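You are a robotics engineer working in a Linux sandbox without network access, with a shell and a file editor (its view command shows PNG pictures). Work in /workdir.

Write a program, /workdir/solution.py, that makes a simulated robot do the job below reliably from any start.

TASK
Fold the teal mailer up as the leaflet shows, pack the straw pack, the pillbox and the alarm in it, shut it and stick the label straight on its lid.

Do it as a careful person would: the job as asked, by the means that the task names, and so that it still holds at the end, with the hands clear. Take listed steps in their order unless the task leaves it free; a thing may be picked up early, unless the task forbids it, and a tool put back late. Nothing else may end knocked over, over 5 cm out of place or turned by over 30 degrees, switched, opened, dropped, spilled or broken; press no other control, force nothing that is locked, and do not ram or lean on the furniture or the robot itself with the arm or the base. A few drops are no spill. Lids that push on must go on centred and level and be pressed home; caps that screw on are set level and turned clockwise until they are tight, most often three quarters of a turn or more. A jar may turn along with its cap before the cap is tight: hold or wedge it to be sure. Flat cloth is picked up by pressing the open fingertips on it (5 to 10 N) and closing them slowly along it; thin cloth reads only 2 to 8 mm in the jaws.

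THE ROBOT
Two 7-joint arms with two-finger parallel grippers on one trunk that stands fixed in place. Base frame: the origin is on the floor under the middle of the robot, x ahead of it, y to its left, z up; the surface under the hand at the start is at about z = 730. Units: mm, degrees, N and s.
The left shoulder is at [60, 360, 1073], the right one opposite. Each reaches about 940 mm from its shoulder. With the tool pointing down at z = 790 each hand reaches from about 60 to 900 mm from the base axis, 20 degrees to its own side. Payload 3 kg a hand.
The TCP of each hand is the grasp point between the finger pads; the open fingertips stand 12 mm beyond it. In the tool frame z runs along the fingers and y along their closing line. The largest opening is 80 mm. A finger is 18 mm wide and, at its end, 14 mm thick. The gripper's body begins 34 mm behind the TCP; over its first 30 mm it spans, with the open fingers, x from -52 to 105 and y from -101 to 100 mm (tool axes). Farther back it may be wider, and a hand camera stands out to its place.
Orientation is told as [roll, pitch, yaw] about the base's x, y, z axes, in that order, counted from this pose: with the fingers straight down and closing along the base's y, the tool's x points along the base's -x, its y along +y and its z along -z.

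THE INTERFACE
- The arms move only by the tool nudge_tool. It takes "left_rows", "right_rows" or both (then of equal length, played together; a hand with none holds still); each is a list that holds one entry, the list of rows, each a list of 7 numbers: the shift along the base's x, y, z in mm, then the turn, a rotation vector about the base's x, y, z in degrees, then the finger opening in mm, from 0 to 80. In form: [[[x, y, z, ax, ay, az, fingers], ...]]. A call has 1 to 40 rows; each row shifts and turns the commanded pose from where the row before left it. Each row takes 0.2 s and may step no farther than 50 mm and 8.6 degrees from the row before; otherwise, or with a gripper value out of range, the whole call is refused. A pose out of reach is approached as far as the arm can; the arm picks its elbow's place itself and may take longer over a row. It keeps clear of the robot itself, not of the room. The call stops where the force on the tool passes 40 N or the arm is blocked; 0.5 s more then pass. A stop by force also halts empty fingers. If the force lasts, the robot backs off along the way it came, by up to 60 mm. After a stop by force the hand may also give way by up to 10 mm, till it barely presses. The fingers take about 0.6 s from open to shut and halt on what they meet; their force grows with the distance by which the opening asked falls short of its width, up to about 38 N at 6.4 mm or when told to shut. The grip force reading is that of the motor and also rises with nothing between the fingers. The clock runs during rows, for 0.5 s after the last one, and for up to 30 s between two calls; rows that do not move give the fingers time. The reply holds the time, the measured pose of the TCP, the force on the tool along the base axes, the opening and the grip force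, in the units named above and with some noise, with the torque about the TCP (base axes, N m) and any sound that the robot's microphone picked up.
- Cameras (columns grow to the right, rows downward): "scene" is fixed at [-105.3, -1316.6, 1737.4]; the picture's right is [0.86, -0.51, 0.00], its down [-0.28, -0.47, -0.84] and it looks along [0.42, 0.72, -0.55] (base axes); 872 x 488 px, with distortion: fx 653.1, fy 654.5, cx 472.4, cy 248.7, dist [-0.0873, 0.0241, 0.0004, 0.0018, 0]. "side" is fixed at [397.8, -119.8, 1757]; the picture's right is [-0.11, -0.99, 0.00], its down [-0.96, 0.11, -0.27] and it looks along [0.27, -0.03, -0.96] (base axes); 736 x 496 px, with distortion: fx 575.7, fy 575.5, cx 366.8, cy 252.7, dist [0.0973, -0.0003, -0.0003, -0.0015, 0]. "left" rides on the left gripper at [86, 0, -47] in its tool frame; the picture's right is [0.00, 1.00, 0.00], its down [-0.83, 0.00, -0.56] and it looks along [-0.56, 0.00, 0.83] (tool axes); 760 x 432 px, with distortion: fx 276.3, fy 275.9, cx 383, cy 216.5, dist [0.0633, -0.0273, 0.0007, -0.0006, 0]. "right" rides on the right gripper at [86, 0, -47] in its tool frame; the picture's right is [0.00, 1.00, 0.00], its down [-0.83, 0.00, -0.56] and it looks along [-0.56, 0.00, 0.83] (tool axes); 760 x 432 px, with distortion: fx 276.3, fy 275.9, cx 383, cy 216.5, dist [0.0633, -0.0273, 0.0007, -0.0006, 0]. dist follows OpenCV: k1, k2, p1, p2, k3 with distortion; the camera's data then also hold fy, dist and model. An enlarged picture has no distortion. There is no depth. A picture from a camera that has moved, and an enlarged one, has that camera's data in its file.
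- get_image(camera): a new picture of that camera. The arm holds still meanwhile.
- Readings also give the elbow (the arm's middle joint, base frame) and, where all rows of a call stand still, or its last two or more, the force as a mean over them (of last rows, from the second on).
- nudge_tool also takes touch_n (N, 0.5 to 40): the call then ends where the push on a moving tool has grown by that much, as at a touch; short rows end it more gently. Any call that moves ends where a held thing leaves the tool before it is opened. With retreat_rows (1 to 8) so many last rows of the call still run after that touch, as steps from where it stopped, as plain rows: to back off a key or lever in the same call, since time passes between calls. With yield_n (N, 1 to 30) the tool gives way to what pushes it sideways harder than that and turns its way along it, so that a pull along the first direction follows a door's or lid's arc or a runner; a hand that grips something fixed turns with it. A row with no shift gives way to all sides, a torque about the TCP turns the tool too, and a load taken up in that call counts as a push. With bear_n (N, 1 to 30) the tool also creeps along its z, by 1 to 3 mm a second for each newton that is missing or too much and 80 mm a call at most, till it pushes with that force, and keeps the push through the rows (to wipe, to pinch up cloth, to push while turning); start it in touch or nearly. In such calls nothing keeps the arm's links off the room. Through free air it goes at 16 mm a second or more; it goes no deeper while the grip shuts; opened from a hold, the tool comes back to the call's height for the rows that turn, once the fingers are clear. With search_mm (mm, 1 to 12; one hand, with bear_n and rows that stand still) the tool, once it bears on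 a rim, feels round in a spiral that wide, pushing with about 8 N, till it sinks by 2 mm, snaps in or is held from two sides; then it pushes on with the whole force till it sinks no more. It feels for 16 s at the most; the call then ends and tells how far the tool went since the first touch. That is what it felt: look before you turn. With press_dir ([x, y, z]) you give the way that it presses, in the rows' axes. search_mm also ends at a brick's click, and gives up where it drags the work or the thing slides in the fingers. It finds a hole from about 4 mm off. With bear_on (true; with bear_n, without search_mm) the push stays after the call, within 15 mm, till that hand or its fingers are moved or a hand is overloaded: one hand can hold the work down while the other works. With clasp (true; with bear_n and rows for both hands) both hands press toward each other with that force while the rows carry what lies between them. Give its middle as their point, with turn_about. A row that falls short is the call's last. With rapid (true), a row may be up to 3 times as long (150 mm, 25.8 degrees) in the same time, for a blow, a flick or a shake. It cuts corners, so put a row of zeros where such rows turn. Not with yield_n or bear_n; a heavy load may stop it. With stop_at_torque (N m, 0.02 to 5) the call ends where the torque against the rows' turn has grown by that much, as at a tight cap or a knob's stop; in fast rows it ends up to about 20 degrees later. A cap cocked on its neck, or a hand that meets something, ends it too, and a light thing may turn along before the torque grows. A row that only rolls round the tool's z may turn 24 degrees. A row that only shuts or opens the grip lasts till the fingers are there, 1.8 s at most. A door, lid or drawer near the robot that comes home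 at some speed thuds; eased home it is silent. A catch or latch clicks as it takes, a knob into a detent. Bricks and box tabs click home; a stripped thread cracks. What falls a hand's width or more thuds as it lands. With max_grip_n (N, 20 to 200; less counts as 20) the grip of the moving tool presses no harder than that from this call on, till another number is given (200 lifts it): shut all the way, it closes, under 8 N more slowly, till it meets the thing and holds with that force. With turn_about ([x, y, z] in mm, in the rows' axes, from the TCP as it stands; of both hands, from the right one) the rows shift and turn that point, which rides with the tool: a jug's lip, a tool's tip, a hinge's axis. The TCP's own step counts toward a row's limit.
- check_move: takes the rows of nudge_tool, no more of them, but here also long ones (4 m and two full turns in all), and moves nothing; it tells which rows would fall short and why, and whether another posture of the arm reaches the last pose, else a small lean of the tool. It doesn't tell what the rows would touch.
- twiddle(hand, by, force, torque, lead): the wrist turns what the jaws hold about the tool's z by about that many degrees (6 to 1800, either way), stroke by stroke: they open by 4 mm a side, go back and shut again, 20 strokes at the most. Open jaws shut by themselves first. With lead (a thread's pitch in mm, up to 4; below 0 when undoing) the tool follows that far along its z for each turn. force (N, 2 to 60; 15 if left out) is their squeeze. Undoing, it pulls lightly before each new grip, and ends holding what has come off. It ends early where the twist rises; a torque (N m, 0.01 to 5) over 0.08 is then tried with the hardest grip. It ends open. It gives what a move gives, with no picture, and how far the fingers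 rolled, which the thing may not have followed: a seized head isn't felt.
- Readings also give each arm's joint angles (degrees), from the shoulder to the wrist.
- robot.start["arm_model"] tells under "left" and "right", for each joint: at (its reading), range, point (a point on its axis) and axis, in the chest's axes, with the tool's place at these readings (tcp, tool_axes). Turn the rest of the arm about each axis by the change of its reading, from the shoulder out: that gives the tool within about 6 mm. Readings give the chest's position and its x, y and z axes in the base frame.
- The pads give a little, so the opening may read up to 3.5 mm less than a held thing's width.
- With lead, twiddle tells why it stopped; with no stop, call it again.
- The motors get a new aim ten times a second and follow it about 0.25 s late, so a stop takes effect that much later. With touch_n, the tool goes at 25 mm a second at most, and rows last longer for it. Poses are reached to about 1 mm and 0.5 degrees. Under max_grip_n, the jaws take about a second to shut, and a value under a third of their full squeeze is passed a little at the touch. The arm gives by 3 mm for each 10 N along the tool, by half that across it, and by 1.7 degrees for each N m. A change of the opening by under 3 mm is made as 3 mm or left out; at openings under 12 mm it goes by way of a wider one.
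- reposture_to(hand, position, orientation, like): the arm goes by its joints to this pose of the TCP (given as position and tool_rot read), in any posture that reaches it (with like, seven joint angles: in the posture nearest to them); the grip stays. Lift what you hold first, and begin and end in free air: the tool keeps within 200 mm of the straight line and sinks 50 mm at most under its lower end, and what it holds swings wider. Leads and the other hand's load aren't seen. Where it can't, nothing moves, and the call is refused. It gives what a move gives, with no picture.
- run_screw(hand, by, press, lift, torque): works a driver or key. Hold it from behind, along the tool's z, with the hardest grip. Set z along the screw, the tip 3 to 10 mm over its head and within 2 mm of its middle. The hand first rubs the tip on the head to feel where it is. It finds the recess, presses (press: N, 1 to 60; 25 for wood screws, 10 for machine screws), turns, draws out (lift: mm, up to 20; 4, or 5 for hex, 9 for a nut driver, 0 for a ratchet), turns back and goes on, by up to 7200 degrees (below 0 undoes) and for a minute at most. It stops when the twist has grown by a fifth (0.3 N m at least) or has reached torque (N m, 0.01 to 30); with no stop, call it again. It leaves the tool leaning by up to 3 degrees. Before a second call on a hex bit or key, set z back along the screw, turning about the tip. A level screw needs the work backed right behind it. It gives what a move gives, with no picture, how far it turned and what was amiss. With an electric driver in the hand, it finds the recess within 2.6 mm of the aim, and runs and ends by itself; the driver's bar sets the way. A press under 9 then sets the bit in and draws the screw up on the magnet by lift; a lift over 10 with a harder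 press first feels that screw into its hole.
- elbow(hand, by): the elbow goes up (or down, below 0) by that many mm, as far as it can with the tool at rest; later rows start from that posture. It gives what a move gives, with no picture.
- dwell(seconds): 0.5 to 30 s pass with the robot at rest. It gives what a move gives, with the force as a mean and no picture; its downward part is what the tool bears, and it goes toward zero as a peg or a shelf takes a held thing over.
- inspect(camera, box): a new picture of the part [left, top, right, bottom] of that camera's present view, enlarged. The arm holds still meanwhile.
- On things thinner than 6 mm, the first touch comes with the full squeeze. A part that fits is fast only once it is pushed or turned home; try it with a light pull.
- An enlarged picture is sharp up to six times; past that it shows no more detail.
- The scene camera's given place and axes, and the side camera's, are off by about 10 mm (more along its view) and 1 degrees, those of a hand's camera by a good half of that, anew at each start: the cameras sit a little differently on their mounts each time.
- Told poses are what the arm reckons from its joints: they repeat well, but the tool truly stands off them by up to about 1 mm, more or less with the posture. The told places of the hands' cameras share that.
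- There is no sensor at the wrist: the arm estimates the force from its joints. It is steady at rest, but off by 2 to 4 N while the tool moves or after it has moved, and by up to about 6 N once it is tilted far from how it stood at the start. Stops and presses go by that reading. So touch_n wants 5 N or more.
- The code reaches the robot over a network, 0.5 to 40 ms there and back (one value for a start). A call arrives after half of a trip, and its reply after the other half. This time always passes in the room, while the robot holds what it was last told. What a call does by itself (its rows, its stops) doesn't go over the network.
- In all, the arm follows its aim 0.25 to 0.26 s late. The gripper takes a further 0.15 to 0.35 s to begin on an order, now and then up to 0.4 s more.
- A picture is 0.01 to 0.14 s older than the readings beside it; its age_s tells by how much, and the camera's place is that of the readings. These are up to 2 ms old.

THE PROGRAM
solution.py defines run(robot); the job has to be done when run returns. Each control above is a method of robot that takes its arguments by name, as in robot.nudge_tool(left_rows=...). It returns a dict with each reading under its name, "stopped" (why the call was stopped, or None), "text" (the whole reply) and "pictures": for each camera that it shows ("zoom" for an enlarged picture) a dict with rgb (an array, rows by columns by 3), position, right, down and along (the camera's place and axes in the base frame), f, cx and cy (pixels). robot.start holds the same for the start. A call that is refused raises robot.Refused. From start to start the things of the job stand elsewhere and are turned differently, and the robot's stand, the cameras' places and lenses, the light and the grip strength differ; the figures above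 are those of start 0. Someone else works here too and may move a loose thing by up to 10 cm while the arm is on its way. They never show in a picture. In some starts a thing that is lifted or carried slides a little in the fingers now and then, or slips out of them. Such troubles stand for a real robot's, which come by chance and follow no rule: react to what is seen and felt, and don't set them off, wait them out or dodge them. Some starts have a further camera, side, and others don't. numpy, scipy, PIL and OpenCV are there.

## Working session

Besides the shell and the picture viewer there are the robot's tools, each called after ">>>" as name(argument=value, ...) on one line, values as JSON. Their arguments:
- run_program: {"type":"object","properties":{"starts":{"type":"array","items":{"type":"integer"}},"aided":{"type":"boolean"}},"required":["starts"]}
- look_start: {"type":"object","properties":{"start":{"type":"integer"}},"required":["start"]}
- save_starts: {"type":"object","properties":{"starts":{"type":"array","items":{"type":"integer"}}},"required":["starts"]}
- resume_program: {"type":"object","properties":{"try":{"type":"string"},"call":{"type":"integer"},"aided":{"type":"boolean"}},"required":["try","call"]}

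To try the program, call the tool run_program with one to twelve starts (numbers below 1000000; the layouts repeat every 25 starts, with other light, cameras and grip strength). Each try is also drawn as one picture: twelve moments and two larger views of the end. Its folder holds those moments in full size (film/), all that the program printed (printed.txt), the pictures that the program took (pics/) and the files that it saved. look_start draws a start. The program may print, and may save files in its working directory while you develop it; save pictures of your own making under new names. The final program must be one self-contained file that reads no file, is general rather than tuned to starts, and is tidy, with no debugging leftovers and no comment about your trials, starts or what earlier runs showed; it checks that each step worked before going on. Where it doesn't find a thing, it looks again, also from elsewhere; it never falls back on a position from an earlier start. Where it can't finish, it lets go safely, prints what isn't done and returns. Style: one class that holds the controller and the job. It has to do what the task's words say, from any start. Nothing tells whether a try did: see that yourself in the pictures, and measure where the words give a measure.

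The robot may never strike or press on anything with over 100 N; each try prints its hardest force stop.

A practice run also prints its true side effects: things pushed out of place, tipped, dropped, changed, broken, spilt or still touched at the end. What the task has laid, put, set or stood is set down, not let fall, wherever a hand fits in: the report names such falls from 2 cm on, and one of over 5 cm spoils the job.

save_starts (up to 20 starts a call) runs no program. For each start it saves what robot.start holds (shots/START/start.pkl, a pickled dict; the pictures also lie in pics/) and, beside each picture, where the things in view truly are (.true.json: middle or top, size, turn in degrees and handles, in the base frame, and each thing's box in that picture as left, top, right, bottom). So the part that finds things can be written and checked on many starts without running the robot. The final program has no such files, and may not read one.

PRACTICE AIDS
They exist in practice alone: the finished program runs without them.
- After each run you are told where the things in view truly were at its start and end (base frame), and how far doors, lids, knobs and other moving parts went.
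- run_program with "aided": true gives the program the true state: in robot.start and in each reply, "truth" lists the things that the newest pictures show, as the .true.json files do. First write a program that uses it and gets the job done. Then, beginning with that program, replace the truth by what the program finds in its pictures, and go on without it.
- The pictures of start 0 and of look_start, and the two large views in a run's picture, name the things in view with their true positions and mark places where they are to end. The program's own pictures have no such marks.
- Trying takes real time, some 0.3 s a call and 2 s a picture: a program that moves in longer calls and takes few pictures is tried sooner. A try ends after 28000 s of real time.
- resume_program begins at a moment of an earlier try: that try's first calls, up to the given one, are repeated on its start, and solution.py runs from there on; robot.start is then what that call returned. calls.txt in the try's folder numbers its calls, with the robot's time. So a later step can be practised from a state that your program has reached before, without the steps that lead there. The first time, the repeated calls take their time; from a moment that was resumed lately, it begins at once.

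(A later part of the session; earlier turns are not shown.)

```bash
cd /workdir; cat src/c_paths.py src/e_move.py
```

```text
# ---------------------------------------------------------------------------- the hands' paths
# A path is a dict of strokes; a stroke is (poses in the mailer's frame, mm a row, degrees a row).

def resting_on(point, axes, jaws):
    return pose(point, axes, jaws, lowest_corner(axes, jaws))


REST = pose((170, 0, TRAVEL), tool(0, 12, 0), 80)
ASIDE = moved(REST, (55, 0, 0))
# Ways to hold the mailer down: the pose at the touch, and the force.
HOLDS = {'beside the floor': (resting_on((100, 32, CARD), tool(90, 15, 90), 80), 24),
         'outer wall': (resting_on((147, 0, CARD), tool(0, 20, 0), 50), 20),
         'top of the front wall': (pose((55, -57, 63.5), leaning(-15, 0), 0, (0, 95, -34)), 19),
         'top of the side wall': (pose((86.5, -15, 65.2), tool(0), 0, (-52, 0, -45)), 20)}


def poses_of(path):
    return [step for poses, _, _ in path.values() for step in poses]


def working(place, stage):
    """The sweep of both hands through the poses of a stage of the work."""
    return [(HAND_BOXES, posed(place, poses, side)) for side, poses in stage.items()]


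def caging(corner, camera, z=0.8, out=0):
    """Shut fingertips in a corner of the blank's outline, between an ear and a side."""
    tip = np.array((153, 63.5) if camera % 180 else (148, 68.5)) + out
    return pose((*corner * tip, z), tool(camera), 0)


def grips_for(name):
    """Ways to grip an item, in its own frame: (pose, width, awkwardness). Only 0 to 10 can pack."""
    length, width = THINGS[name][0][:2]
    ways = [(camera, width, shift) for camera in (0, 180) for shift in (0, -18, 18)]
    ways += [(camera, length, 0) for camera in (90, 270) if length < 70]
    return [(pose((shift, 0, 8), tool(camera, lean, camera + 180), min(span + 18, 80)), span,
             abs(shift) / 4 + lean + 25 * (span != width))
            for camera, span, shift in ways for lean in (0, 20, 32, 44)]


def front_wall_path():
    """One pad hooks the wall where it overhangs the table, raises it and bends it well over."""
    def hook(out, z, lean, jaws, depth):
        return pose((58, -51.5 - out, z), tool(0, lean, -90), jaws, (0, jaws / 2, TIP - depth))

    def swung(angle):
        cos, sin = cos_sin(angle)
        length, depth = (62.5, np.interp(angle, [30, 90], [6, 12])) if angle <= 90 else (50, 0)
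        return hook(length * cos + HALF * sin - np.interp(angle, [0, 15, 40, 80], [2, 4, 3, 0]),
                    HALF + length * sin - HALF * cos, np.interp(angle, [50, 90], [18, 5]),
                    np.interp(angle, [45, 90], [80, 30]), depth)

    return dict(approach=([hook(76, 60, 18, 80, 6), hook(76, 14, 18, 80, 6)], 25, 8),
                touch=([hook(71, 0, 18, 80, 6), hook(61.5, 0, 18, 80, 6)], 2, 8),
                lift=([swung(angle) for angle in (4, 8, 14, 20, 30, 40, 50, 60, 70, 80, 90)], 3, 8),
                bend=([swung(angle) for angle in (105, 120, 135, 145, 151)], 4, 8),
                leave=([hook(out, z, 5, 30, 0) for out, z in ((-25, 48), (15, 50), (15, 100))], 10, 8))


def clamp(jaws=0, x=55, right=8, forward=0):
    """The front wall between the fingers, which make it lean forward by some degrees."""
    return swung_about(pose((x, -51.5, 37), leaning(right, 0, 0), jaws), np.array([0, -51.5, HALF]), [forward, 0, 0])


def tilted(start, angle, pivot):
    """A pose that rides with the mailer while its right side is tilted up about the line X = pivot."""
    return swung_about(start, np.array([pivot, 0, 0.0]), [0, -angle, 0])


def tilting(start, angles, pivot):
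    """The same for the hand of the other side, through some angles."""
    return [tilted(start, -angle, -pivot) for angle in angles]


def finely(rows, parts):
    """The rows of a table, with further ones put in between them."""
    return np.array([np.interp(np.arange(0, len(rows) - 0.99, 1 / parts), range(len(rows)), column)
                     for column in np.transpose(rows)]).T


BACK_CLAMP = clamp(0, -20, -10, 7)
BACK_PIVOT = -215


def back_raising(wall=0, lid=0):
    """The mailer's tilt, and the slopes of the back wall and the lid, while these are raised."""
    rows = [(tilt, max(wall, low), slope) for tilt, low, slope in ((21, 12, 22), (16, 30, 38), (8, 50, 50))
            if slope > lid + 5]
    return finely([(np.interp(lid, [22, 38, 55], [21, 16, 0]), wall, lid), *rows, (0, 70, 52)], 3)


def back_wall_path(raising):
    """Pinches a wing of the lid while the mailer is tilted; bends the back wall well over under the
    hand that holds the front wall, and then the lid upright again."""
    def pinch(tilt, wall, lid, jaws=0):
        cos, sin = cos_sin(wall)
        ridge = np.array([0, 51.5 + 63 * cos, HALF + 63 * sin])
        upright = pose(ridge + [104, 0, 57], tool(0, 50, 0), jaws)
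        return tilted(swung_about(upright, ridge, [lid - 90, 0, 0]), tilt, BACK_PIVOT)

    def through(*slopes):
        return [pinch(0, *pair) for pair in finely(slopes, 3)]

    entry, rest = pinch(*raising[0], 80), pinch(0, 85, 73, 40)
    return dict(approach=([lifted(withdrawn(entry, 65), 110), withdrawn(entry, 65)], 25, 8),
                enter=([entry], 10, 8),
                rise=([pinch(*angles) for angles in raising], 7, 4),
                bend=(through((70, 52), (100, 51), (125, 47), (151, 47)), 4, 4),
                right=(through((140, 46), (105, 49), (75, 56), (68, 74), (68, 92)), 6, 4),
                ease=(through((68, 92), (76, 78), (85, 73)), 6, 4),
                leave=([withdrawn(rest, 55), lifted(withdrawn(rest, 55), 100)], 20, 8))


def ear_push(end, angle, length, z, axes, jaws, fingers, height):
    """The pose in which fingers touch the ear at the front (end -1) or back (1) from outside."""
    cos, sin = cos_sin(angle)
    along, inward = np.array([cos, -end * sin, 0]), np.array([-sin, -end * cos, 0])
    corners = np.array([(side * (9 + up / 24), finger * (jaws / 2 + out * (14 + up / 3)), TIP - up)
                        for side in (1, -1) for finger in fingers for out in (0, 1) for up in (0, height)])
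    lead = corners @ axes.T @ inward
    weights = np.exp(lead - lead.max())
    tcp = [90, end * 52.5, 0] + length * along - HALF * inward - axes @ (weights @ corners / weights.sum())
    tcp[2] += z - min((tcp + axes @ [0, finger * (jaws / 2 + 7), TIP])[2] for finger in fingers)
    return tcp, axes, jaws


EAR_BENDS = (0, 15, 32, 50, 70, 90, 108, 125, 140, 155, 165)
EAR_RETURNS = (140, 115, 90, 70)


def back_ear_path():
    """One finger reaches behind the ear, under the lid's wing, and sweeps it well inward."""
    def push(angle, out=0, up=0):
        yaw, lean, z, jaws = (np.interp(angle, (-16, 15, 50, 90, 125, 155), values) for values in (
            (0, 0, -30, -70, -90, -90), (37, 30, 25, 25, 26, 30), (30, 30, 33, 35, 35, 36), (80, 64, 34, 34, 34, 34)))
        return ear_push(1, angle, 38 + out, z + up, tool(yaw, lean, yaw), jaws, (-1,), 14)

    def pinch(angle, jaws=0):
        return swung_about(pose((90, 24, 39), tool(-90, 20, -90), jaws), np.array([0, 51.5, HALF]), [angle, 0, 0])

    return dict(approach=([moved(push(0, out, up), (0, 14, 0)) for out, up in ((55, 50), (30, 5), (3, 0))], 20, 8),
                bend=([push(angle) for angle in EAR_BENDS], 6, 5),
                ease=([push(angle) for angle in EAR_RETURNS[:3]] + [pinch(-10, 34)], 10, 8),
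                square=([pinch(-10)] * 5 + [pinch(-4), pinch(3)] + [pinch(3, 34)] * 3, 3, 8),
                leave=([lifted(pinch(3, 34), 60)], 15, 8))


def front_ear_path():
    def push(angle, up=0):
        right, forward, length, z = (np.interp(angle, (0, 45, 90, 130, 155), values) for values in (
            (8, 20, 21, 15, 12), (14, 12, 6, 6, 6), (41, 41, 37, 33, 35), (26, 28, 29, 28, 27)))
        return ear_push(-1, angle, length, z + up, leaning(right, forward), 0, (1, -1), 18)

    return dict(approach=([push(-36, 70), push(-36)], 20, 8),
                bend=([push(angle) for angle in EAR_BENDS], 6, 5),
                leave=([push(angle) for angle in EAR_RETURNS] + [push(70, 70)], 10, 8))


SIDE_LENGTH = 131               # from the outer wall's crease to the end of the inner wall


def roll_path():
    """Raises a side, rolls its inner wall over the ears, and pinches the double wall together."""
    def tip(out, z, lean=22, depth=0):
        return pose((93.3 + out, -15, z), tool(0, lean, 0), 0, (-9, 0, TIP - depth))

    def heel(x, z, lean, jaws):
        return pose((x, -22, z), leaning(lean, 11), jaws, (0, jaws / 2 + 14, TIP))

    def pad(x, z, jaws, lean=0, forward=0):
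        return pose((x, -22, z), leaning(lean, forward), jaws, (0, jaws / 2, TIP))

    lift = [tip(*(SIDE_LENGTH + 1) * np.array(cos_sin(angle)), 24, 20) for angle in (14, 20, 30, 42, 55)]
    over = ((118, 107, 22, 40), (93, 110, 22, 80), (72, 107, 22, 80), (56, 95, 22, 80),
            (45, 80, 22, 80), (40, 73, 21, 80))
    return dict(approach=([tip(SIDE_LENGTH + 16, 120), tip(SIDE_LENGTH + 16, 30)], 25, 8),
                wedge=([tip(SIDE_LENGTH + 16, 14), lift[0]], 6, 8),
                lift=(lift + [pose((162, -18, 88), leaning(24, 7, -45), 0), heel(143, 97, 22, 0)], 6, 6),
                over=([heel(*point) for point in over], 4, 8),
                down=([pad(50, 52, 56, 14, 8), pad(54, 38, 48, 6, 3), pad(60, 29, 44)], 4, 8),
                pinch=([pad(70, 26, 28), pad(78, 25, 20)] + [pad(85.3, 25, 8)] * 5, 4, 8),
                leave=([pad(72, 100, 36, 0, 10), pose((190, -40, 130), tool(-60), 36)], 15, 8))


def lid_point(x, tilt, up, flap=0, along=0, out=0):
    """A point up the lid, which tilts forward from upright, and along its flap; out of their faces."""
    (cos, sin), (flap_cos, flap_sin) = cos_sin(tilt), cos_sin(tilt + flap)
    return np.array([x, 51.5 - up * sin - along * flap_sin + out * flap_cos,
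                     63 + HALF + up * cos + along * flap_cos + out * flap_sin])


FLAP_BEND = 118                 # the flap keeps some spring, which is what holds the lid shut
FLAP_REST = 0.6 * FLAP_BEND


def flap_path(lid=-12, bent=0):
    """Pinches the tuck flap, and bends it forward while it takes the lid back out of the way."""
    def pinch(tilt, flap, jaws=0, along=35):
        return pose(lid_point(20, tilt, 100, flap, along), tool(0, tilt + flap, -90), jaws)

    bend = ((-20, 24), (-35, 44), (-52, 64), (-68, 82), (-80, 95), (-90, 106), (-101, FLAP_BEND))
    return dict(approach=([pinch(lid, bent, 70, 90), pinch(lid, bent, 70)], 20, 8),
                bend=([pinch(tilt, flap) for tilt, flap in bend if tilt < lid or flap == FLAP_BEND], 8, 4),
                ease=([pinch(-80, 94), pinch(-62, FLAP_REST + 2)], 8, 4),
                leave=([pinch(-62, FLAP_REST + 2, 30, 100)], 20, 8))


def wing_path():
    """One pad hooks a wing of the lid, which leans back, and bends it well over the lid."""
    def hook(out, z, lean, jaws, tilt=0, up=42, back=28):
        lid, axes = turn([32 + tilt, 0, 0]), leaning(lean, -back)
        tcp, _, _ = pose((82 + out, up, z), axes, jaws, (0, -jaws / 2, TIP))
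        return lid_point(0, 0, 0) + lid @ tcp, lid @ axes, jaws

    def swung(angle, tilt=0):
        lean = np.interp(angle, [0, 60], [32, 43])
        cos, sin = cos_sin(angle)
        inward = np.array(cos_sin(90 - lean) if angle < 90 - lean else (cos, sin))
        out, z = (54 * np.array([cos, sin]) - 12 * inward
                  + np.interp(angle, [120, 160], [HALF, 7]) * np.array([sin, -cos]))
        return hook(out, z, lean, np.interp(angle, [30, 90], [80, 40]), tilt,
                    np.interp(angle, [60, 130], [42, 37]), np.interp(angle, [100, 160], [28, 14]))

    bend = ((0, 0), (20, 3), (40, 3), (60, 3), (80, 2), (100, 0), (120, -3), (135, -6), (148, -9), (158, -11))
    return dict(approach=([hook(66, 70, 32, 80), hook(58, -22, 32, 80), hook(47, -22, 32, 80)], 20, 8),
                bend=([swung(*angles) for angles in bend], 6, 5),
                leave=([swung(135, -5), swung(110, -2), swung(85), hook(16, 44, 43, 40), hook(60, 90, 35, 40)], 12, 8))


def packing_path(shift, width, z):
    """Takes an item, gripped 8 mm over its foot, down between the front wall and the lid."""
    lean = 10 if z < 30 else 6
    low = max(z + 9 + width / 2 * cos_sin(lean)[1], 27)

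    def tip(y, height, jaws=0):
        return pose((shift, y, height), tool(0, lean, -90), jaws)

    return dict(bring=([tip(-30, 130)], 25, 8),
                approach=([tip(-15, 95), tip(3, low + 25)], 15, 8),
                lower=([tip(3, low)], 4, 8),
                leave=([tip(3, low + 25, width + 6), tip(-15, 95, width + 6), tip(-40, 170, width + 6)], 15, 8))


def lid_raising_path():
    """The fingers push the lid from behind, far enough forward that it stays about upright."""
    def push(tilt, lean, depth, up=101):
        return pose(lid_point(25, tilt, up, out=HALF), tool(-90, lean, 90), 0, (9, 0, TIP - depth))

    return dict(approach=([push(-40, 20, -90, 150), push(-76, 20, 12, 115), push(-76, 20, 12)], 25, 8),
                bend=([push(tilt, 20, 14) for tilt in (-60, -45, -30)] + [push(-18, 15, 14), push(0, 10, 0, 82)]
                      + [push(tilt, 5, 0, 80) for tilt in (20, 35, 50)], 7, 4),
                leave=([push(tilt, 5, 0, 80) for tilt in (35, 20, 0)] + [push(-5, 5, 0, 170)], 15, 8))


def closing_path(jaws=46):
    """The fingers straddle the flap's crease, curl the flap in past the front wall and push it home."""
    def straddle(tilt, flap, below):
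        rear = lid_point(-15, tilt, 100 - below, out=HALF)
        front = min((lid_point(-15, tilt, 100, flap, along, HALF) for along in np.arange(20, 56, 0.25)),
                    key=lambda point: abs(np.linalg.norm(point - rear) - jaws))
        _, y, z = rear - front
        return pose((rear + front) / 2, tool(0, np.degrees(np.arctan2(z, y)), -90), jaws)

    def push(tilt, lean, below):
        return pose(lid_point(-15, tilt, 100 - below, out=HALF), tool(0, lean, -90), jaws, (0, -jaws / 2, TIP))

    curl = [straddle(*angles) for angles in (
        (8, FLAP_REST, 14), (20, FLAP_REST + 4, 20), (30, 85, 27), (38, 100, 35),
        (44, 110, 41), (50, 115, 44), (56, 115, 45), (62, 114, 45))]
    home = [push(*angles) for angles in ((64, 20, 40), (66, 8, 34), (70, -5, 30), (78, -12, 28), (86, -12, 28))]
    tcp, axes, _ = curl[0]
    return dict(approach=([(tcp + [0, 25, 90], axes, jaws), (tcp + [0, 25, 6], axes, jaws)], 25, 8),
                curl=(curl, 4, 4), home=(home, 4, 4))


def peeling_path(lean=45):
    """In the label's frame: pinches its tab in the plane that runs through the tab's root, and peels."""
    cos, sin = cos_sin(lean)
    root = LABEL_TAB - 40

    def tip(y, z, jaws=0):
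        return pose((0, y, FEEDER[3] + z), tool(0, lean, -90), jaws)

    y, z = root - 13 * sin, 13 * cos
    return dict(approach=([tip(-90, 90, 50), tip(y - 32, z + 2, 50)], 20, 8),
                enter=([tip(y, z, 50)], 4, 8),
                pinch=([tip(y, z)] * 6, 4, 8),
                peel=([tip(y, z) for y, z in ((-18, 26), (-5, 48), (5, 70), (5, 110))], 4, 8))


def laying_path():
    """Lowers the hanging label till its far end lies on the lid; draws the fingers off its tab."""
< truncated lines 296-318 >
... [HOLDS[name][0] for name in names]


WALL_STAGE = stage_poses((1, holding('beside the floor') + tilting(BACK_CLAMP, back_raising()[:, 0], BACK_PIVOT)),
                         (-1, poses_of(front_wall_path()) + poses_of(back_wall_path(back_raising()))))
TRAY_STAGE = stage_poses(
    *[(side, poses_of(path)) for side in SIDES for path in (back_ear_path(), front_ear_path(), roll_path())],
    *[(side, holding('outer wall') + [clamp()]) for side in SIDES])
LID_STAGE = stage_poses(
    *[(side, poses_of(wing_path())) for side in SIDES],
    (1, holding('top of the front wall', 'top of the side wall') + poses_of(laying_path())),
    (-1, poses_of(flap_path()) + poses_of(lid_raising_path())))


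class MailerJob:
    """The controller of both arms, and the job that it does."""

    def __init__(self, robot):
        self.robot = robot
        self.reading = robot.start
        self.arms = {hand: arm_model(robot.start, hand) for hand in HANDS}
        self.aim = {hand: self.measured(hand) for hand in HANDS}
        self.holder = None              # the hand that holds the mailer in place
        self.carrier = None             # the hand that carries an item or the label
        self.pinching = {}              # the hands that have card in their fingers, and where they took it
        self.clicked = self.interrupted = False
        self.felt = {}                  # the height that each hand reads when it touches the table
        self.mounts = {hand: np.zeros(6) for hand in HANDS}
        self.gains = {}
        self.views = []                 # the newest views of the mailer
        self.place = None               # the mailer's x, y and yaw
        self.fold = {name: 0.0 for name in PANELS if name != 'floor'}
        self.bent = set()               # the creases that are no longer known to be flat
        self.edge = self.left_edge = self.leaflet = None
        self.things = {}                # the places of the label and of the items still to be packed
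        self.fixtures = None            # points on the leaflet and the feeder
        self.wall_place = self.tray_place = self.lid_place = None
        self.stack = CARD               # the height of what is packed

    # ------------------------------------------------------------------------ moving

    def measured(self, hand):
        axes = Rotation.from_euler('xyz', self.reading[f'{hand}_tool_rot'], degrees=True).as_matrix()
        jaws = float(np.clip(self.reading[f'{hand}_gripper_width'], 0, 80))
        return np.array(self.reading[f'{hand}_position'], float), axes @ TOOL_DOWN, jaws

    def joints(self, hand):
        return np.array(self.reading[f'{hand}_joint angles'], float)

    def settle(self, *hands):
        """Counts the next moves from where the hands are measured to be."""
        for hand in hands:
            self.aim[hand] = gripping(self.measured(hand), self.aim[hand][2])

    def play(self, steps, **options):
        """Sends one call; gives the reason if it was stopped or fell short."""
        rows = {hand: [] for hand in steps[0]}
        for step in steps:
            for hand, (tcp, axes, jaws) in step.items():
                start, start_axes, _ = self.aim[hand]
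                rows[hand].append([float(value) for value in (*tcp - start, *turn_between(start_axes, axes), jaws)])
            self.aim.update(step)
        self.reading = self.robot.nudge_tool(**{f'{hand}_rows': [rows[hand]] for hand in rows}, **options)
        self.clicked |= 'click' in self.reading['text']
        reason = self.reading['stopped'] or next((key for key in self.reading if 'out of reach' in key), None)
        if reason:
            self.settle(*rows)
        return reason

    def move(self, paths, speed=40, spin=8, **options):
        """Takes one or both hands along their paths; raises if something is in the way."""
        steps, resumed = divided(self.aim, paths, speed, spin), 0
        while steps:
            sent, steps = steps[:40], steps[40:]
            reason = self.play(sent, **options)
            if not reason:
                continue
            offsets = [max(np.linalg.norm(tcp - self.aim[hand][0])
                           + 2 * np.linalg.norm(turn_between(axes, self.aim[hand][1]))
                           for hand, (tcp, axes, _) in step.items()) for step in sent]
            reached = int(np.argmin(offsets))
            if 'out of reach' in reason and offsets[-1] < 12:
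                continue
            if resumed == 3 or not any(words in reason for words in ('near the other arm', 'left the tool')):
                raise RuntimeError(reason)
            resumed += 1
            steps = sent[min(reached + 1, len(sent) - 1):] + steps
            steps = divided(self.aim, {hand: [step[hand] for step in steps] for hand in paths}, speed + 1, 8.5)

    def feel(self, hand, poses, speed=4, spin=8, **options):
        """A short move that may well end early, at a touch; tells whether it did."""
        return bool(self.play(divided(self.aim, {hand: poses}, speed, spin), **options))

    def work(self, side, poses, speed=30, spin=8, **options):
        """Takes the hand of one side through poses in the mailer's frame."""
        self.move({SIDES[side]: posed(self.place, poses, side)}, speed, spin, **options)

    def strokes(self, side, path, *names):
        for name in names:
            self.work(side, *path[name])

    def shift(self, hand, height, speed=25):
        self.move({hand: [lifted(self.aim[hand], height)]}, speed)

    def set_jaws(self, hand, jaws):
        self.move({hand: [gripping(self.aim[hand], jaws)] * 4})

    def wait(self, seconds):
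        self.reading = self.robot.dwell(seconds=seconds)

    def bear(self, hand, force, rows=6, keep=False):
        """Presses straight down with a force, and keeps that up afterward if asked to."""
        self.play([{hand: self.aim[hand]}] * rows, bear_n=force, bear_on=keep, press_dir=[0.0, 0.0, -1.0])
        self.settle(hand)

    def press(self, side, touch, force, keep=False):
        """Comes down to the pose in which the hand touches something, and presses on that."""
        self.work(side, [lifted(touch, 14)], 25)
        self.settle(SIDES[side])
        self.work(side, [lifted(touch, 4)], 4)
        self.work(side, [lifted(touch, -2.2)], 1.3)
        self.bear(SIDES[side], force, keep=keep)

    def touch_table(self, *hands):
        """Sets fingertips lightly on the table, and counts their heights from it as it is felt."""
        self.move({hand: [tip_at(self.aim[hand], -2.6)] for hand in hands}, 1)
        for hand in hands:
            felt = self.measured(hand)[0][2] - TABLE - TIP
            if felt > 1.7:
                raise RuntimeError('the fingertips came down on something')
            self.felt[hand] = felt
            self.aim[hand] = lifted(self.aim[hand], -felt)

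    def trim_heights(self):
        """Makes up for most of what the hands are measured to stand over or under their aims."""
        for hand in HANDS:
            error = self.measured(hand)[0][2] - self.felt[hand] - self.aim[hand][0][2]
            self.aim[hand] = lifted(self.aim[hand], 0.6 * error)

    def posture_costs(self, hand, postures, path):
        """Follows a path from each of some postures: what that costs, and the arm's balls on the way."""
        arm = self.arms[hand]
        passed = follow(arm, postures, path)
        balls = arm_balls(arm, passed)
        points = np.vstack([self.fixtures[::3], mailer_points(self.place, self.fold, ('lid', 'tuck flap'))])
        apart = cdist(balls[:, :, :8].reshape(-1, 3), points).min(1).reshape(*passed.shape[:2], 8)
        clear = (np.minimum(apart, balls[:, :, :8, 2] - TABLE) - BALL_RADII[:8]).min((0, 2))
        elbows = (balls[:, :, 0] - arm['points'][0]) * [1, -arm['sign'], 1]
        costs = (8 * shortfall(joint_room(arm, passed).min(0), 12) + 4 * shortfall(clear, 30)
                 + 3 * shortfall(passed[..., 5].min(0), 8) + 0.1 * np.abs(passed[..., 4]).max(0)
                 + 0.5 * shortfall(elbows[..., 1].min(0), -130) + 0.1 * shortfall(elbows[..., 2].min(0), 150)
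                 + 0.05 * np.abs(passed[-1, :, 2]))
        return costs, balls

    def reposture(self, hand, goal, posture):
        turned = Rotation.from_matrix(goal[1] @ TOOL_DOWN).as_euler('xyz', degrees=True)
        self.reading = self.robot.reposture_to(hand=hand, position=goal[0].tolist(),
                                               orientation=turned.tolist(), like=posture.tolist())
        self.settle(hand)

    def arrange(self, paths):
        """Swings the elbows to where both arms can follow their paths, clear of each other."""
        if not self.carrier:
            self.move({hand: [(np.maximum(tcp, [ELBOW_ROOM, -np.inf, 0]), axes, jaws)]
                       for hand, (tcp, axes, jaws) in self.aim.items()})
        steps = divided(self.aim, paths, 60, 20)
        swings = [elbow_swings(self.arms[hand], self.joints(hand)) for hand in HANDS]
        costs, balls = [], []
        for hand, (chain, now) in zip(HANDS, swings):
            cost, passed = self.posture_costs(hand, chain, [step[hand] for step in steps])
            costs.append(cost + 4 * (np.arange(len(chain)) != now))
            balls.append(passed)
        gaps = np.min([arm_gap(left[:, None], right) for left, right in zip(*balls)], 0)
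        total = crowding(gaps) + costs[0][:, None] + costs[1]
        for hand, (chain, now), best in zip(HANDS, swings, np.unravel_index(total.argmin(), total.shape)):
            goal = self.aim[hand]
            for number in np.linspace(now, best, (abs(best - now) + 5) // 6 + 1)[1:]:
                self.reposture(hand, goal, chain[round(number)])

    def jump(self, hand, path):
        """Goes by the joints to a path's first pose, in the posture that suits the path best."""
        arm, other = self.arms[hand], HANDS[hand == 'left']
        postures = postures_for(arm, *path[0][:2], self.joints(hand), 200)
        if not len(postures):
            raise RuntimeError(f'the {hand} arm has no posture for that')
        costs, balls = self.posture_costs(hand, postures, path)
        costs += crowding(arm_gap(balls, arm_balls(self.arms[other], self.joints(other))).min(0))
        costs += 0.1 * np.abs(postures - self.joints(hand))[:, :5].sum(1)
        self.reposture(hand, path[0], postures[costs.argmin()])

    def over(self, start):
        """The pose straight above one, in which the hand is clear of all of the mailer."""
        return overhead(start, max(60, mailer_points(self.place, self.fold)[:, 2].max() - TABLE + 32))

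    def begin(self, side, path, grasps):
        """From rest: brings the other hand over its grasp on the mailer, both arms well arranged."""
        worker, self.holder = SIDES[side], SIDES[-side]
        rest, poses = self.rests(rest=ASIDE)[worker], posed(self.place, poses_of(path), side)
        poses = [self.over(poses[0]), *poses, self.over(poses[-1]), rest]
        grasps = posed(self.place, grasps, -side)
        self.arrange({worker: [rest] * (len(grasps) + 1) + poses,
                      self.holder: [self.over(grasps[0])] + grasps + grasps[-1:] * len(poses)})
        self.move({worker: [rest] * 2, self.holder: [self.over(grasps[0]), lifted(grasps[0], 60)]}, 35)

    def begin_holding(self, side, path, hold):
        """Holds the mailer down with the other hand, and brings this one to the start of its path."""
        touch, force = HOLDS[hold]
        self.begin(side, path, [touch])
        self.press(-side, touch, force, keep=True)
        self.approach(side, path)

    def begin_clamping(self, side, path, *grasps):
        """The same with the front wall in the other hand, which may go on to further poses later."""
        self.begin(side, path, [gripping(grasps[0], 44), *grasps])
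        self.work(-side, [gripping(grasps[0], 44)], 15)
        self.pinch(self.holder)
        self.approach(side, path)

    def approach(self, side, path):
        poses, speed, spin = path['approach']
        self.move({SIDES[side]: [self.over(*posed(self.place, poses[:1], side))]}, 35)
        self.work(side, poses, speed, spin)

    def travel(self, hand, goal, speed=30):
        """Goes to a pose, no higher over the table than the mailer and the fixtures require."""
        around = np.vstack([self.fixtures, mailer_points(self.place, self.fold)])
        for height in (45, 90, 135, 190, TRAVEL + 20):
            path = [overhead(self.aim[hand], height), overhead(goal, height)]
            passed = [step[hand] for step in divided({hand: path[0]}, {hand: path}, 20, 8)]
            ends = box_gap(LOADED_BOXES, [self.aim[hand], goal], around)
            if box_gap(LOADED_BOXES, passed, around) > min(18, ends - 2):
                break
        self.move({hand: path + [goal]}, speed)

    def prepare(self, hand, goal):
        """Gets an arm ready to travel to a pose: by its elbow, or by all joints if the wrist is far round."""
        path = [overhead(goal), goal]
        if max(abs(heading(hand, axes)) for _, axes, _ in (self.aim[hand], goal)) > 125:
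            self.move({hand: [overhead(self.aim[hand])]}, 25)
            self.jump(hand, path)
        elif not self.carrier:
            self.arrange({other: path if other == hand else [self.aim[other]] * 2 for other in HANDS})

    def rests(self, aside=0, place=None, rest=REST):
        """Where the hands wait and look from: either side of the mailer, or moved aside from there."""
        x, y, _ = self.place if place is None else place
        station = (np.clip(x, 440, 650) + aside, y, -90)
        return {hand: posed(station, [lifted(rest, abs(aside))], side)[0] for side, hand in SIDES.items()}

    def pinch(self, hand):
        self.set_jaws(hand, 0)
        self.pinching[hand] = self.aim[hand]

    def unpinch(self, hand):
        """Lets go of the card; the hand that holds the mailer sets that down first."""
        if hand in self.pinching:
            taken = self.pinching.pop(hand)
            if hand == self.holder:
                self.feel(hand, [taken], 6, 3)
            self.set_jaws(hand, 36)
            self.move({hand: [withdrawn(self.aim[hand], 45)]}, 15)

    def rise(self):
        """Takes both hands straight up, the one that holds the mailer last, and lets go of that."""
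        for hand in sorted(HANDS, key=lambda hand: hand == self.holder):
            self.unpinch(hand)
            if self.over(self.aim[hand])[0][2] > self.aim[hand][0][2] + 20:
                self.move({hand: [self.over(self.aim[hand])]}, 30)
            if self.holder not in (None, hand):
                self.move({hand: [self.rests(rest=ASIDE)[hand]]})
        self.holder = None

    def rest(self, aside=0):
        self.rise()
        self.move({hand: [gripping(rest, 0 if hand == self.carrier else 80)]
                   for hand, rest in self.rests(aside).items()})
        self.settle(*HANDS)
```

```bash
cd /workdir; sed -n 290,329p src/c_paths.py; cat src/f_see.py src/g_plan.py
```

```text
                pinch=([tip(y, z)] * 6, 4, 8),
                peel=([tip(y, z) for y, z in ((-18, 26), (-5, 48), (5, 70), (5, 110))], 4, 8))


def laying_path():
    """Lowers the hanging label till its far end lies on the lid; draws the fingers off its tab."""
    def tip(y, z, jaws=0):
        return pose((LABEL_X, y, LID_TOP + z), tool(0, 52, -90), jaws)

    return dict(approach=([tip(-9, 130), tip(-9, 58)], 15, 8),
                lay=([tip(-9.3, 44.5), tip(-17.5, 31), tip(-21.5, 19)], 3, 8),
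                release=([tip(-17.5, 24, 13)] * 4, 3, 8),
                leave=([tip(-25, 26, 13), tip(-40, 30, 13), tip(-60, 34, 13)], 3, 8),
                away=([tip(-70, 130, 13)], 25, 8))


# The peeled label in the tool's frame, the pose from which the left hand sees it, and that hand's hold on it.
LABEL_HELD = np.array([(x, y, TIP + z) for x in (-27.5, 27.5) for y, z in ((0, -13), (0, 13), (-4, 67))])
LABEL_WATCH = pose((-90, 90, 190), tool(135), 0)
LABEL_PIN = resting_on((LABEL_X, 32, LID_TOP), tool(90, 32, 90), 0)


def stage_poses(*uses):
    """All poses that the right (1) and the left hand (-1) pass, from (side, poses) pairs."""
    return {side: [step for other, poses in uses if other == side for step in poses] for side in SIDES}


def holding(*names):
    return [HOLDS[name][0] for name in names]


WALL_STAGE = stage_poses((1, holding('beside the floor') + tilting(BACK_CLAMP, back_raising()[:, 0], BACK_PIVOT)),
                         (-1, poses_of(front_wall_path()) + poses_of(back_wall_path(back_raising()))))
TRAY_STAGE = stage_poses(
    *[(side, poses_of(path)) for side in SIDES for path in (back_ear_path(), front_ear_path(), roll_path())],
    *[(side, holding('outer wall') + [clamp()]) for side in SIDES])
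LID_STAGE = stage_poses(
    *[(side, poses_of(wing_path())) for side in SIDES],
    (1, holding('top of the front wall', 'top of the side wall') + poses_of(laying_path())),
    (-1, poses_of(flap_path()) + poses_of(lid_raising_path())))

    # ------------------------------------------------------------------------ seeing

    def picture(self, hand):
        """A new view from a hand's camera, its colours balanced on the table's."""
        shot = self.robot.get_image(camera=hand)['pictures'][hand]
        rgb = shot['rgb'].astype(np.float32)
        if hand not in self.gains:
            card = (rgb[..., 1] - rgb[..., 0] > 0.2 * (rgb[..., 1] + rgb[..., 0] + 10)).astype(np.uint8)
            card = cv2.morphologyEx(card, cv2.MORPH_OPEN, np.ones((21, 21)))
            around = cv2.dilate(card, np.ones((35, 35))) > cv2.dilate(card, np.ones((13, 13)))
            if around.sum() > 2000:
                colour = np.median(rgb[around], 0)
                self.gains[hand] = (COLOURS['table'] / colour).astype(np.float32)
        rgb *= self.gains.get(hand, 1)
        green = rgb[..., 1] - rgb[..., 0]
        teal = cv2.GaussianBlur(green - 0.14 * (rgb[..., 1] + rgb[..., 0]), (0, 0), 0.8) > 1.5
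        view = {'hand': hand, 'rgb': rgb, 'green': green, 'teal': teal.astype(np.uint8),
                'colours': name_colours(rgb), 'free': np.ones(teal.shape, np.uint8),
                'told eye': np.array(shot['position']),
                'told axes': np.array([shot['right'], shot['down'], shot['along']]),
                'focal': np.array([shot['f'], shot.get('fy', shot['f'])]),
                'centre': np.array([shot['cx'], shot['cy']]), 'dist': shot.get('dist', np.zeros(5))}
        view = aim_view(view, self.mounts[hand])
        hide(view, self.robot_solids(hand) + ([] if self.leaflet is None else [placed(self.leaflet, LEAFLET)]))
        return view

    def robot_solids(self, viewer):
        """The parts of the robot that may show in the picture from a hand."""
        solids = []
        for hand in HANDS:
            tcp, axes, jaws = self.measured(hand)
            parts = [finger_corners(jaws, 1), finger_corners(jaws, -1)]
            if hand != viewer:
                parts += [np.where(CUBE > 0, high, low) for low, high in HAND_BOXES[1:]]
                corners = np.vstack([np.eye(3), -np.eye(3), 0.58 * CUBE])
                balls = arm_balls(self.arms[hand], self.joints(hand))
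                solids += [ball + 1.2 * radius * corners for ball, radius in zip(balls, BALL_RADII)]
            solids += [tcp + part @ axes.T for part in parts]
        return solids

    def search_mailer(self, views, places, hinges):
        """Roughly fits the place, from several guesses, and some hinges to the teal in the views."""
        votes = [cv2.resize((2.0 * view['teal'] - 1).astype(np.float32) * view['free'], None,
                            fx=0.5, fy=0.5, interpolation=cv2.INTER_AREA) for view in views]
        expected = np.array([self.fold[name] for name in hinges])

        def score(values):
            frames = panel_frames(values[:3], {**self.fold, **dict(zip(hinges, values[3:]))})
            teal = sum(overlap(vote, [project(view, face) for face in mailer_faces(view, frames)], 0.5)
                       for view, vote in zip(views, votes))
            return teal - 0.5 * np.abs(values[3:] - expected).sum()

        found = [climb(lambda place: score(np.r_[place, expected]), place, (16, 16, 8), 1)
                 for place in places]
        values = np.r_[max(found, key=lambda pair: pair[1])[0], expected]
        for _ in range(2):
            for move in np.eye(len(values))[3:]:
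                values = max((values + move * (angle - values @ move)
                              for angle in (values @ move, *range(-100, 171, 15))), key=score)
            values, _ = climb(score, values, [4, 4, 2] + [8] * len(hinges), 1)
        self.place = values[:3]
        self.fold.update(zip(hinges, values[3:]))

    def fit_mailer(self, views, calibrate=False):
        """Fits the model's outline to the views; gives the share of it that they bear out."""
        hinges = sorted(self.bent)
        prior = np.r_[self.place, [self.fold[name] for name in hinges]]
        spread = np.r_[20, 20, 10, np.full(len(hinges), 4.0)]
        values = prior.copy()
        if calibrate:
            values = np.r_[values, self.mounts['left'], self.mounts['right']]
            prior, spread = np.r_[prior, np.zeros(12)], np.r_[spread, np.tile([0.7, 0.7, 0.7, 5, 5, 11], 2)]

        def state(values):
            mounts = dict(zip(HANDS, values[-12:].reshape(2, 6))) if calibrate else self.mounts
            frames = panel_frames(values[:3], {**self.fold, **dict(zip(hinges, values[3:]))})
            return mounts, frames, [aim_view(view, mounts[view['hand']]) for view in views]

        def misses(values):
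            _, frames, aimed = state(values)
            return np.concatenate([np.zeros(0)] + [
                np.sum((project(view, points @ frames[name][1].T + frames[name][0]) - seen) * normals, 1)
                for view, (found, _) in zip(aimed, edges) for name, points, normals, seen in found])

        for reach in (16, 12, 8, 8, 5, 3, 3, 3) if calibrate else (8, 5, 3, 3, 3):
            _, frames, aimed = state(values)
            edges = [mailer_edges(view, frames, reach) for view in aimed]
            values, miss, doubt = refine(misses, values, prior, spread, reach * 0.6)
        self.mounts = state(values)[0]
        self.place = np.r_[values[:2], wrap(values[2])]
        self.fold.update(zip(hinges, values[3:]))
        self.doubt = doubt[:3]
        self.rms = np.median(np.abs(miss))
        return (np.abs(miss) < 1.5).sum() / max(80, sum(expected for _, expected in edges))

    def plan_view(self, views, z, maps):
        """The maps of the views, laid on a level plane over PLAN and averaged; NaN where unseen."""
        total, weight = 0, 0
        for view, image in zip(views, maps):
            pixels = project(view, np.dstack([PLAN, np.full(PLAN.shape[:2], z)]))
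            free = sample(view['free'].astype(np.float32), pixels) > 0.99
            total, weight = total + sample(image.astype(np.float32), pixels) * free, weight + free
        return np.where(weight > 0, total / np.maximum(weight, 1), np.nan)

    def find_blank(self, views):
        """Finds the flat blank anywhere on the table."""
        teal = (self.plan_view(views, TABLE, [view['teal'] for view in views]) > 0.5).astype(np.uint8)
        depth = cv2.distanceTransform(cv2.morphologyEx(teal, cv2.MORPH_CLOSE, np.ones((3, 3))), cv2.DIST_L2, 5)
        middle = PLAN[np.unravel_index(depth.argmax(), depth.shape)]
        self.search_mailer(views, [(*placed((*middle, yaw), (0, -20)), yaw) for yaw in range(0, 360, 30)], [])

    def find_edges(self, views):
        """The x of the table's near edge and the y of its left one, or None: the floor is greyer."""
        def first_rise(strip):
            rises = np.nan_to_num(strip[4:] - strip[:-4]).clip(-0.15, 0.15).mean(1)
            rises = np.convolve(rises, [0.3, 0.4, 0.3], 'same')
            return (rises.argmax() + 2) * PLAN_STEP if rises.max() > 0.033 else None

        warmth = self.plan_view(views, TABLE, [np.log((view['rgb'][..., 0] + 5) / (view['rgb'][..., 2] + 5))
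                                               for view in views])
        xs, ys = PLAN[:, 0, 0], PLAN[0, :, 1]
        front = first_rise(warmth[xs < 560][:, np.abs(ys) < 400])
        if front is None:
            return None, None
        left = first_rise(warmth[np.abs(xs - xs[0] - front - 190) < 170][:, ys > 300].T[::-1])
        return xs[0] + front, left and ys[-1] - left

    def find_leaflet(self, views):
        """The leaflet stands at the back: white and teal, with bare table before it and beside it."""
        votes = [colour_votes(view, 'white teal green', 'grey black') for view in views]
        bare = [colour_votes(view, 'table', 'teal') for view in views]
        before = at_height(rectangle(440, 24) - (0, 14), 0)

        def score(place):
            if not 400 < place[0] - self.edge < 580:
                return -np.inf
            return (covered(views, votes, placed(place, LEAFLET * [1, 0.3, 0.3]))
                    + covered(views, bare, placed(place, before)))

        return max((climb(score, (self.edge + 490, y, -90), (32, 32, 8), 3) for y in (-200, 0, 200)),
                   key=lambda found: found[1])[0]

    def find_thing(self, name, views, about=None):
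        """The place of an item or of the label, anywhere or about a place; None if it doesn't show."""
        size, colours, marks, surround = THINGS[name]
        own, marked, around, table = (
            np.nan_to_num(self.plan_view(views, TABLE + size[3], [coloured(view, names) for view in views]))
            for names in (colours, marks, surround, 'table teal'))
        on_table = (cv2.blur(table, (75, 75)) > 0.15) & (PLAN[..., 0] > self.edge)
        if about is not None:
            on_table &= np.linalg.norm(PLAN - about[:2], axis=-1) < 130
        best, place = 0.25, None
        for yaw in range(0, 180, 15):
            inner = plan_patch(*size[:2], yaw)
            ring = plan_patch(size[0] + 44, size[1] + 44, yaw) - plan_patch(size[0] + 14, size[1] + 14, yaw)
            score = cv2.filter2D(own, -1, inner / inner.sum()) * cv2.filter2D(around, -1, ring / ring.sum())
            score *= on_table & (cv2.filter2D(marked, -1, inner / inner.sum()) > 0.06)
            if score.max() > best:
                best, place = score.max(), (*PLAN[np.unravel_index(score.argmax(), score.shape)], yaw)
        if place is None:
            return None
        place, _ = fit_solid(views, colours, lambda place: placed(place, block_corners(size)), place, (8, 8, 8))
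        if name != 'label':
            return place
        dark, turned = max((filled(views, f'{surround} white', placed(feeder_of(place - [0, 0, turned]), block_corners(FEEDER))), turned)
                           for turned in (0, 180))
        return place - [0, 0, turned] if dark > 0.7 else None

    def find_held(self, name, views, hand, corners):
        """How far a thing in the jaws has slid along the tool's x and z and turned about its y."""
        tcp, axes, _ = self.measured(hand)

        def corners_at(slide):
            return tcp + (corners @ turn([0, slide[2], 0]).T + [slide[0], 0, slide[1]]) @ axes.T

        slide, share = fit_solid(views, THINGS[name][1], corners_at, (0, 0, 0), (6, 3, 4))
        return slide if share > 0.5 else None

    def overview(self, x):
        """Four views from high over the table."""
        self.move({hand: [overhead(self.aim[hand], 400)] for hand in HANDS})
        views = []
        for lean in (22, -3):
            self.move({hand: [pose((x, -200 * side, TABLE + 400), tool(180, lean, 0), 0)]
                       for side, hand in SIDES.items()})
            views += [self.picture(hand) for hand in HANDS]
        return views

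    def survey(self):
        """Finds the table's edges, the leaflet, the blank and the things; calibrates on the blank."""
        for x in (430, 500, 380):
            views = self.overview(x)
            self.edge, _ = self.find_edges(views)
            if self.edge is None:
                continue
            self.leaflet = self.find_leaflet(views)
            for view in views:
                hide(view, [placed(self.leaflet, LEAFLET)])
            self.find_blank(views)
            middle = placed(self.place, (0, 78))
            for over in (pose((130, 0, TRAVEL), tool(0), 0), pose((160, -30, TRAVEL), tool(45, 10, -135), 0)):
                self.move({hand: posed((min(middle[0], 680), middle[1], -90), [over], side)
                           for side, hand in SIDES.items()})
                views += [self.picture(hand) for hand in HANDS]
            if self.fit_mailer(views, calibrate=True) < 0.5:
                self.mounts = {hand: np.zeros(6) for hand in HANDS}
                continue
            views = [aim_view(view, self.mounts[view['hand']]) for view in views]
            self.edge, self.left_edge = self.find_edges(views[:4])
            self.things = {name: self.find_thing(name, views) for name in THINGS}
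            if self.edge is not None and all(place is not None for place in self.things.values()):
                self.left_edge = self.left_edge or max(self.item_points(name)[:, 1].max() for name in ITEMS) + 30
                self.leaflet = self.find_leaflet(views)
                self.fixtures = np.vstack([leaflet_points(self.leaflet),
                                           block_points(feeder_of(self.things['label']), FEEDER)])
                return
        raise RuntimeError('not everything was found')

    def locate(self, name):
        """Looks all over the table for a thing that is no longer where it was."""
        self.rise()
        for x in (430, 520):
            place = self.find_thing(name, self.overview(x))
            if place is not None:
                self.things[name] = place
                self.rest()
                return
        raise RuntimeError(f'the {name} is not in sight')

    def look(self, expected=()):
        """From rest: finds the mailer, the angles of some creases whatever they are, and moved items."""
        self.fold.update(expected)
        self.bent.update(expected)
        place, fold = self.place, dict(self.fold)
        for aside in (0, 70, -40):
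            self.rest(aside)
            views = [self.picture(hand) for hand in HANDS]
            guesses = [place] + [place + (*70 * np.array(cos_sin(way)), 0) for way in range(0, 360, 60) if aside]
            self.search_mailer(views, guesses, list(expected))
            if self.fit_mailer(views) > 0.45:
                break
            self.place, self.fold = place, dict(fold)
        else:
            raise RuntimeError('the mailer does not look as it should')
        for name in self.loose_items():
            if filled(views, 'table', placed(self.things[name], block_corners(THINGS[name][0]))) > 0.6:
                seen = self.find_thing(name, views, self.things[name])
                if seen is not None and self.off_mailer(seen):
                    self.things[name] = seen
        self.views = views

    def loose_items(self):
        return [name for name in ITEMS if name in self.things]

    def off_mailer(self, place):
        return distance_outside(placed(self.place, rectangle(190, 110)), [place[:2]])[0] > 0

    # ------------------------------------------------------------------------ planning

    def item_points(self, name):
        return block_points(self.things[name], THINGS[name][0])

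    def in_way(self, sweep):
        return [name for name in self.loose_items() if sweep_gap(sweep, self.item_points(name)) < 12]

    def sweep_cost(self, sweep):
        """High for coming near the leaflet or the feeder; low for items, which can be moved."""
        return 3 * max(0, 40 - sweep_gap(sweep, self.fixtures)) + 6 * len(self.in_way(sweep))

    def reach_cost(self, place, stage):
        return 3 * max(0, *(overreach(self.arms[hand], posed(place, stage[side], side)) + 10
                            for side, hand in SIDES.items()))

    def lid_sweep(self, place):
        return working(place, LID_STAGE) + sliding(TRAY_BOXES[1:], place, place)

    def tray_sweep(self, place):
        return working(place, TRAY_STAGE) + sliding(TRAY_BOXES, place, place)

    def wall_sweep(self, place):
        return (working(place, WALL_STAGE) + sliding(BLANK_BOXES, place, place)
                + sliding(TRAY_BOXES, place, self.tray_place))

    def whole_sweep(self, route):
        return (sliding(BLANK_BOXES, *route) + self.wall_sweep(self.wall_place)
                + self.tray_sweep(self.tray_place) + self.lid_sweep(self.lid_place))

    def overhang(self, place):
        """How far the front wall juts out over the table's edge where it is hooked."""
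        return self.edge - placed(place, (-49, -111))[0]

    def choose_places(self):
        """Where to raise the front and back walls, where to finish the tray, and where the rest."""
        def lid_cost(place):
            return (self.reach_cost(place, LID_STAGE) + self.sweep_cost(self.lid_sweep(place))
                    + 0.08 * abs(place[0] - 530) + 0.06 * abs(place[1]))

        def tray_cost(place):
            return (self.reach_cost(place, TRAY_STAGE) + self.sweep_cost(self.tray_sweep(place))
                    + 0.3 * shortfall(place[0], 540) + 0.06 * abs(place[1]) + 8 * any(place != self.lid_place))

        def wall_cost(place):
            return (self.reach_cost(place, WALL_STAGE) + self.sweep_cost(self.wall_sweep(place))
                    + 0.4 * (place[2] + 90) + 0.3 * abs(self.overhang(place) - 40)
                    + 0.03 * abs(place[1] - self.place[1]) + 0.03 * abs(place[1]))

        places = [np.array([max(460, self.edge + 75) + x, y, -90])
                  for x in range(0, 101, 20) for y in range(-140, 161, 20)]
        self.lid_place = min(places, key=lid_cost)
        self.tray_place = min(places, key=tray_cost)
        places = [np.array([self.edge + x, y, yaw]) for x in range(40, 111, 10)
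                  for y in range(-180, 161, 20) for yaw in range(-90, -49, 10)]
        self.wall_place = min((place for place in places if 30 <= self.overhang(place) <= 75
                               and blank_supported(place, self.edge)), key=wall_cost)

    def blank_route(self):
        """The places by which the blank gets to the table's edge: straight, or turning on the way."""
        def cost(route):
            legs = [offset_to(*leg) for leg in zip(route, route[1:])]
            passed = [place for leg in zip(route, route[1:]) for place in between(*leg)][3:]
            return (self.sweep_cost(sliding(BLANK_BOXES, *route)) + 8 * len(legs)
                    + sum(0.03 * np.hypot(x, y) for x, y, _ in legs)
                    + 20 * sum(not blank_supported(place, self.edge) for place in passed))

        start, goal = self.place, self.wall_place
        swing = offset_to(start, goal)[2]
        routes = [[start, goal]] + [[start, np.array([self.edge + x, y, start[2] + part * swing]), goal]
                                    for x in range(70, 231, 40) for y in range(-160, 161, 40) for part in (0, 0.5, 1)]
        routes.sort(key=cost)
        return next((route for route in routes[:60] if all(map(self.can_push, route, route[1:]))), routes[0])

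    def can_push(self, start, goal):
        way = between(start, goal)
        while len(way) > 1:
            count, _ = self.cage_plan(way)
            if count < min(4, len(way)):
                return False
            way = way[count - 1:]
        return True

    def cage_plan(self, way):
        """How many places of a way the hands can take the blank through; their corners and cameras."""
        def reach(hand, corner, camera):
            count, worst = 0, 0
            for place in way:
                step = posed(place, [caging(corner, camera, out=5)])
                turned, gap = abs(heading(hand, step[0][1])), box_gap(HAND_BOXES, step, self.fixtures)
                if (turned > 110 or gap < 10 or overreach(self.arms[hand], step) > 8
                        or (step[0][0][1] - place[1]) * self.arms[hand]['sign'] > -42):
                    break
                count, worst = count + 1, max(worst, turned + 4 * shortfall(gap, 30))
            return count, -worst, camera

        plans = []
        for corner in np.array([(1, 1), (1, -1), (-1, 1), (-1, -1)]):
            corners = dict(zip(HANDS, (corner, -corner)))
            best = {hand: max(reach(hand, corners[hand], camera) for camera in (0, 90, 180, 270)) for hand in HANDS}
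            long_lever = corner.prod() * (way[-1][2] - way[0][2]) < 0
            plans.append((min(best[hand][0] for hand in HANDS), long_lever,
                          {hand: (corners[hand], best[hand][2]) for hand in HANDS}))
        count, _, cage = max(plans, key=lambda plan: plan[:2])
        return count, cage

    def grip_cost(self, name, place, grip, around):
        """How badly the left hand gets at an item that lies at a place."""
        goal = posed(place, [grip])[0]
        poses = [goal, lifted(goal, 40), lifted(goal, 120)]
        turned = abs(heading('left', goal[1]))
        return (6 * max(0, overreach(self.arms['left'], poses) + 2) + 0.05 * turned + max(0, turned - 125)
                + 4 * max(0, 6 - box_gap(HAND_BOXES, poses, around)))

    def surroundings(self, name):
        return np.vstack([self.fixtures, mailer_points(self.place, self.fold)]
                         + [self.item_points(other) for other in self.loose_items() if other != name])

    def best_grip(self, name):
        around, place = self.surroundings(name), self.things[name]

        def cost(way):
            swing = turn_between(self.aim['left'][1], posed(place, [way[0]])[0][1])
            return way[2] + self.grip_cost(name, place, way[0], around) + 0.03 * np.linalg.norm(swing)

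        return min(grips_for(name), key=cost)

    def parking_place(self, name, grip, sweep):
        """A place for an item that is out of the way, and where it can be gripped for packing."""
        size, around = THINGS[name][0], self.surroundings(name)

        def cost(place):
            points = block_points(place, size)
            crowd = box_gap(np.array([block_corners(size)[[0, 6]]]), [(*frame(place), 0)], around)
            return (3 * max(0, 35 - sweep_gap(sweep, points)) + 2 * max(0, 45 - crowd)
                    + 3 * max(0, self.edge + 30 - points[:, 0].min(), points[:, 1].max() + 30 - self.left_edge)
                    + self.grip_cost(name, place, grip, around) + 0.2 * max(0, place[0] - 700)
                    + 0.02 * np.hypot(*offset_to(self.things[name], place)[:2]))

        places = [np.array([x, y, yaw]) for x in np.arange(self.edge + 50, 800, 30)
                  for y in np.arange(self.left_edge - 50, 100, -25) for yaw in (0, 90, 180, 270)]
        return min((place for place in places if abs(heading('left', frame(place)[1] @ grip[1])) < 100), key=cost)
```

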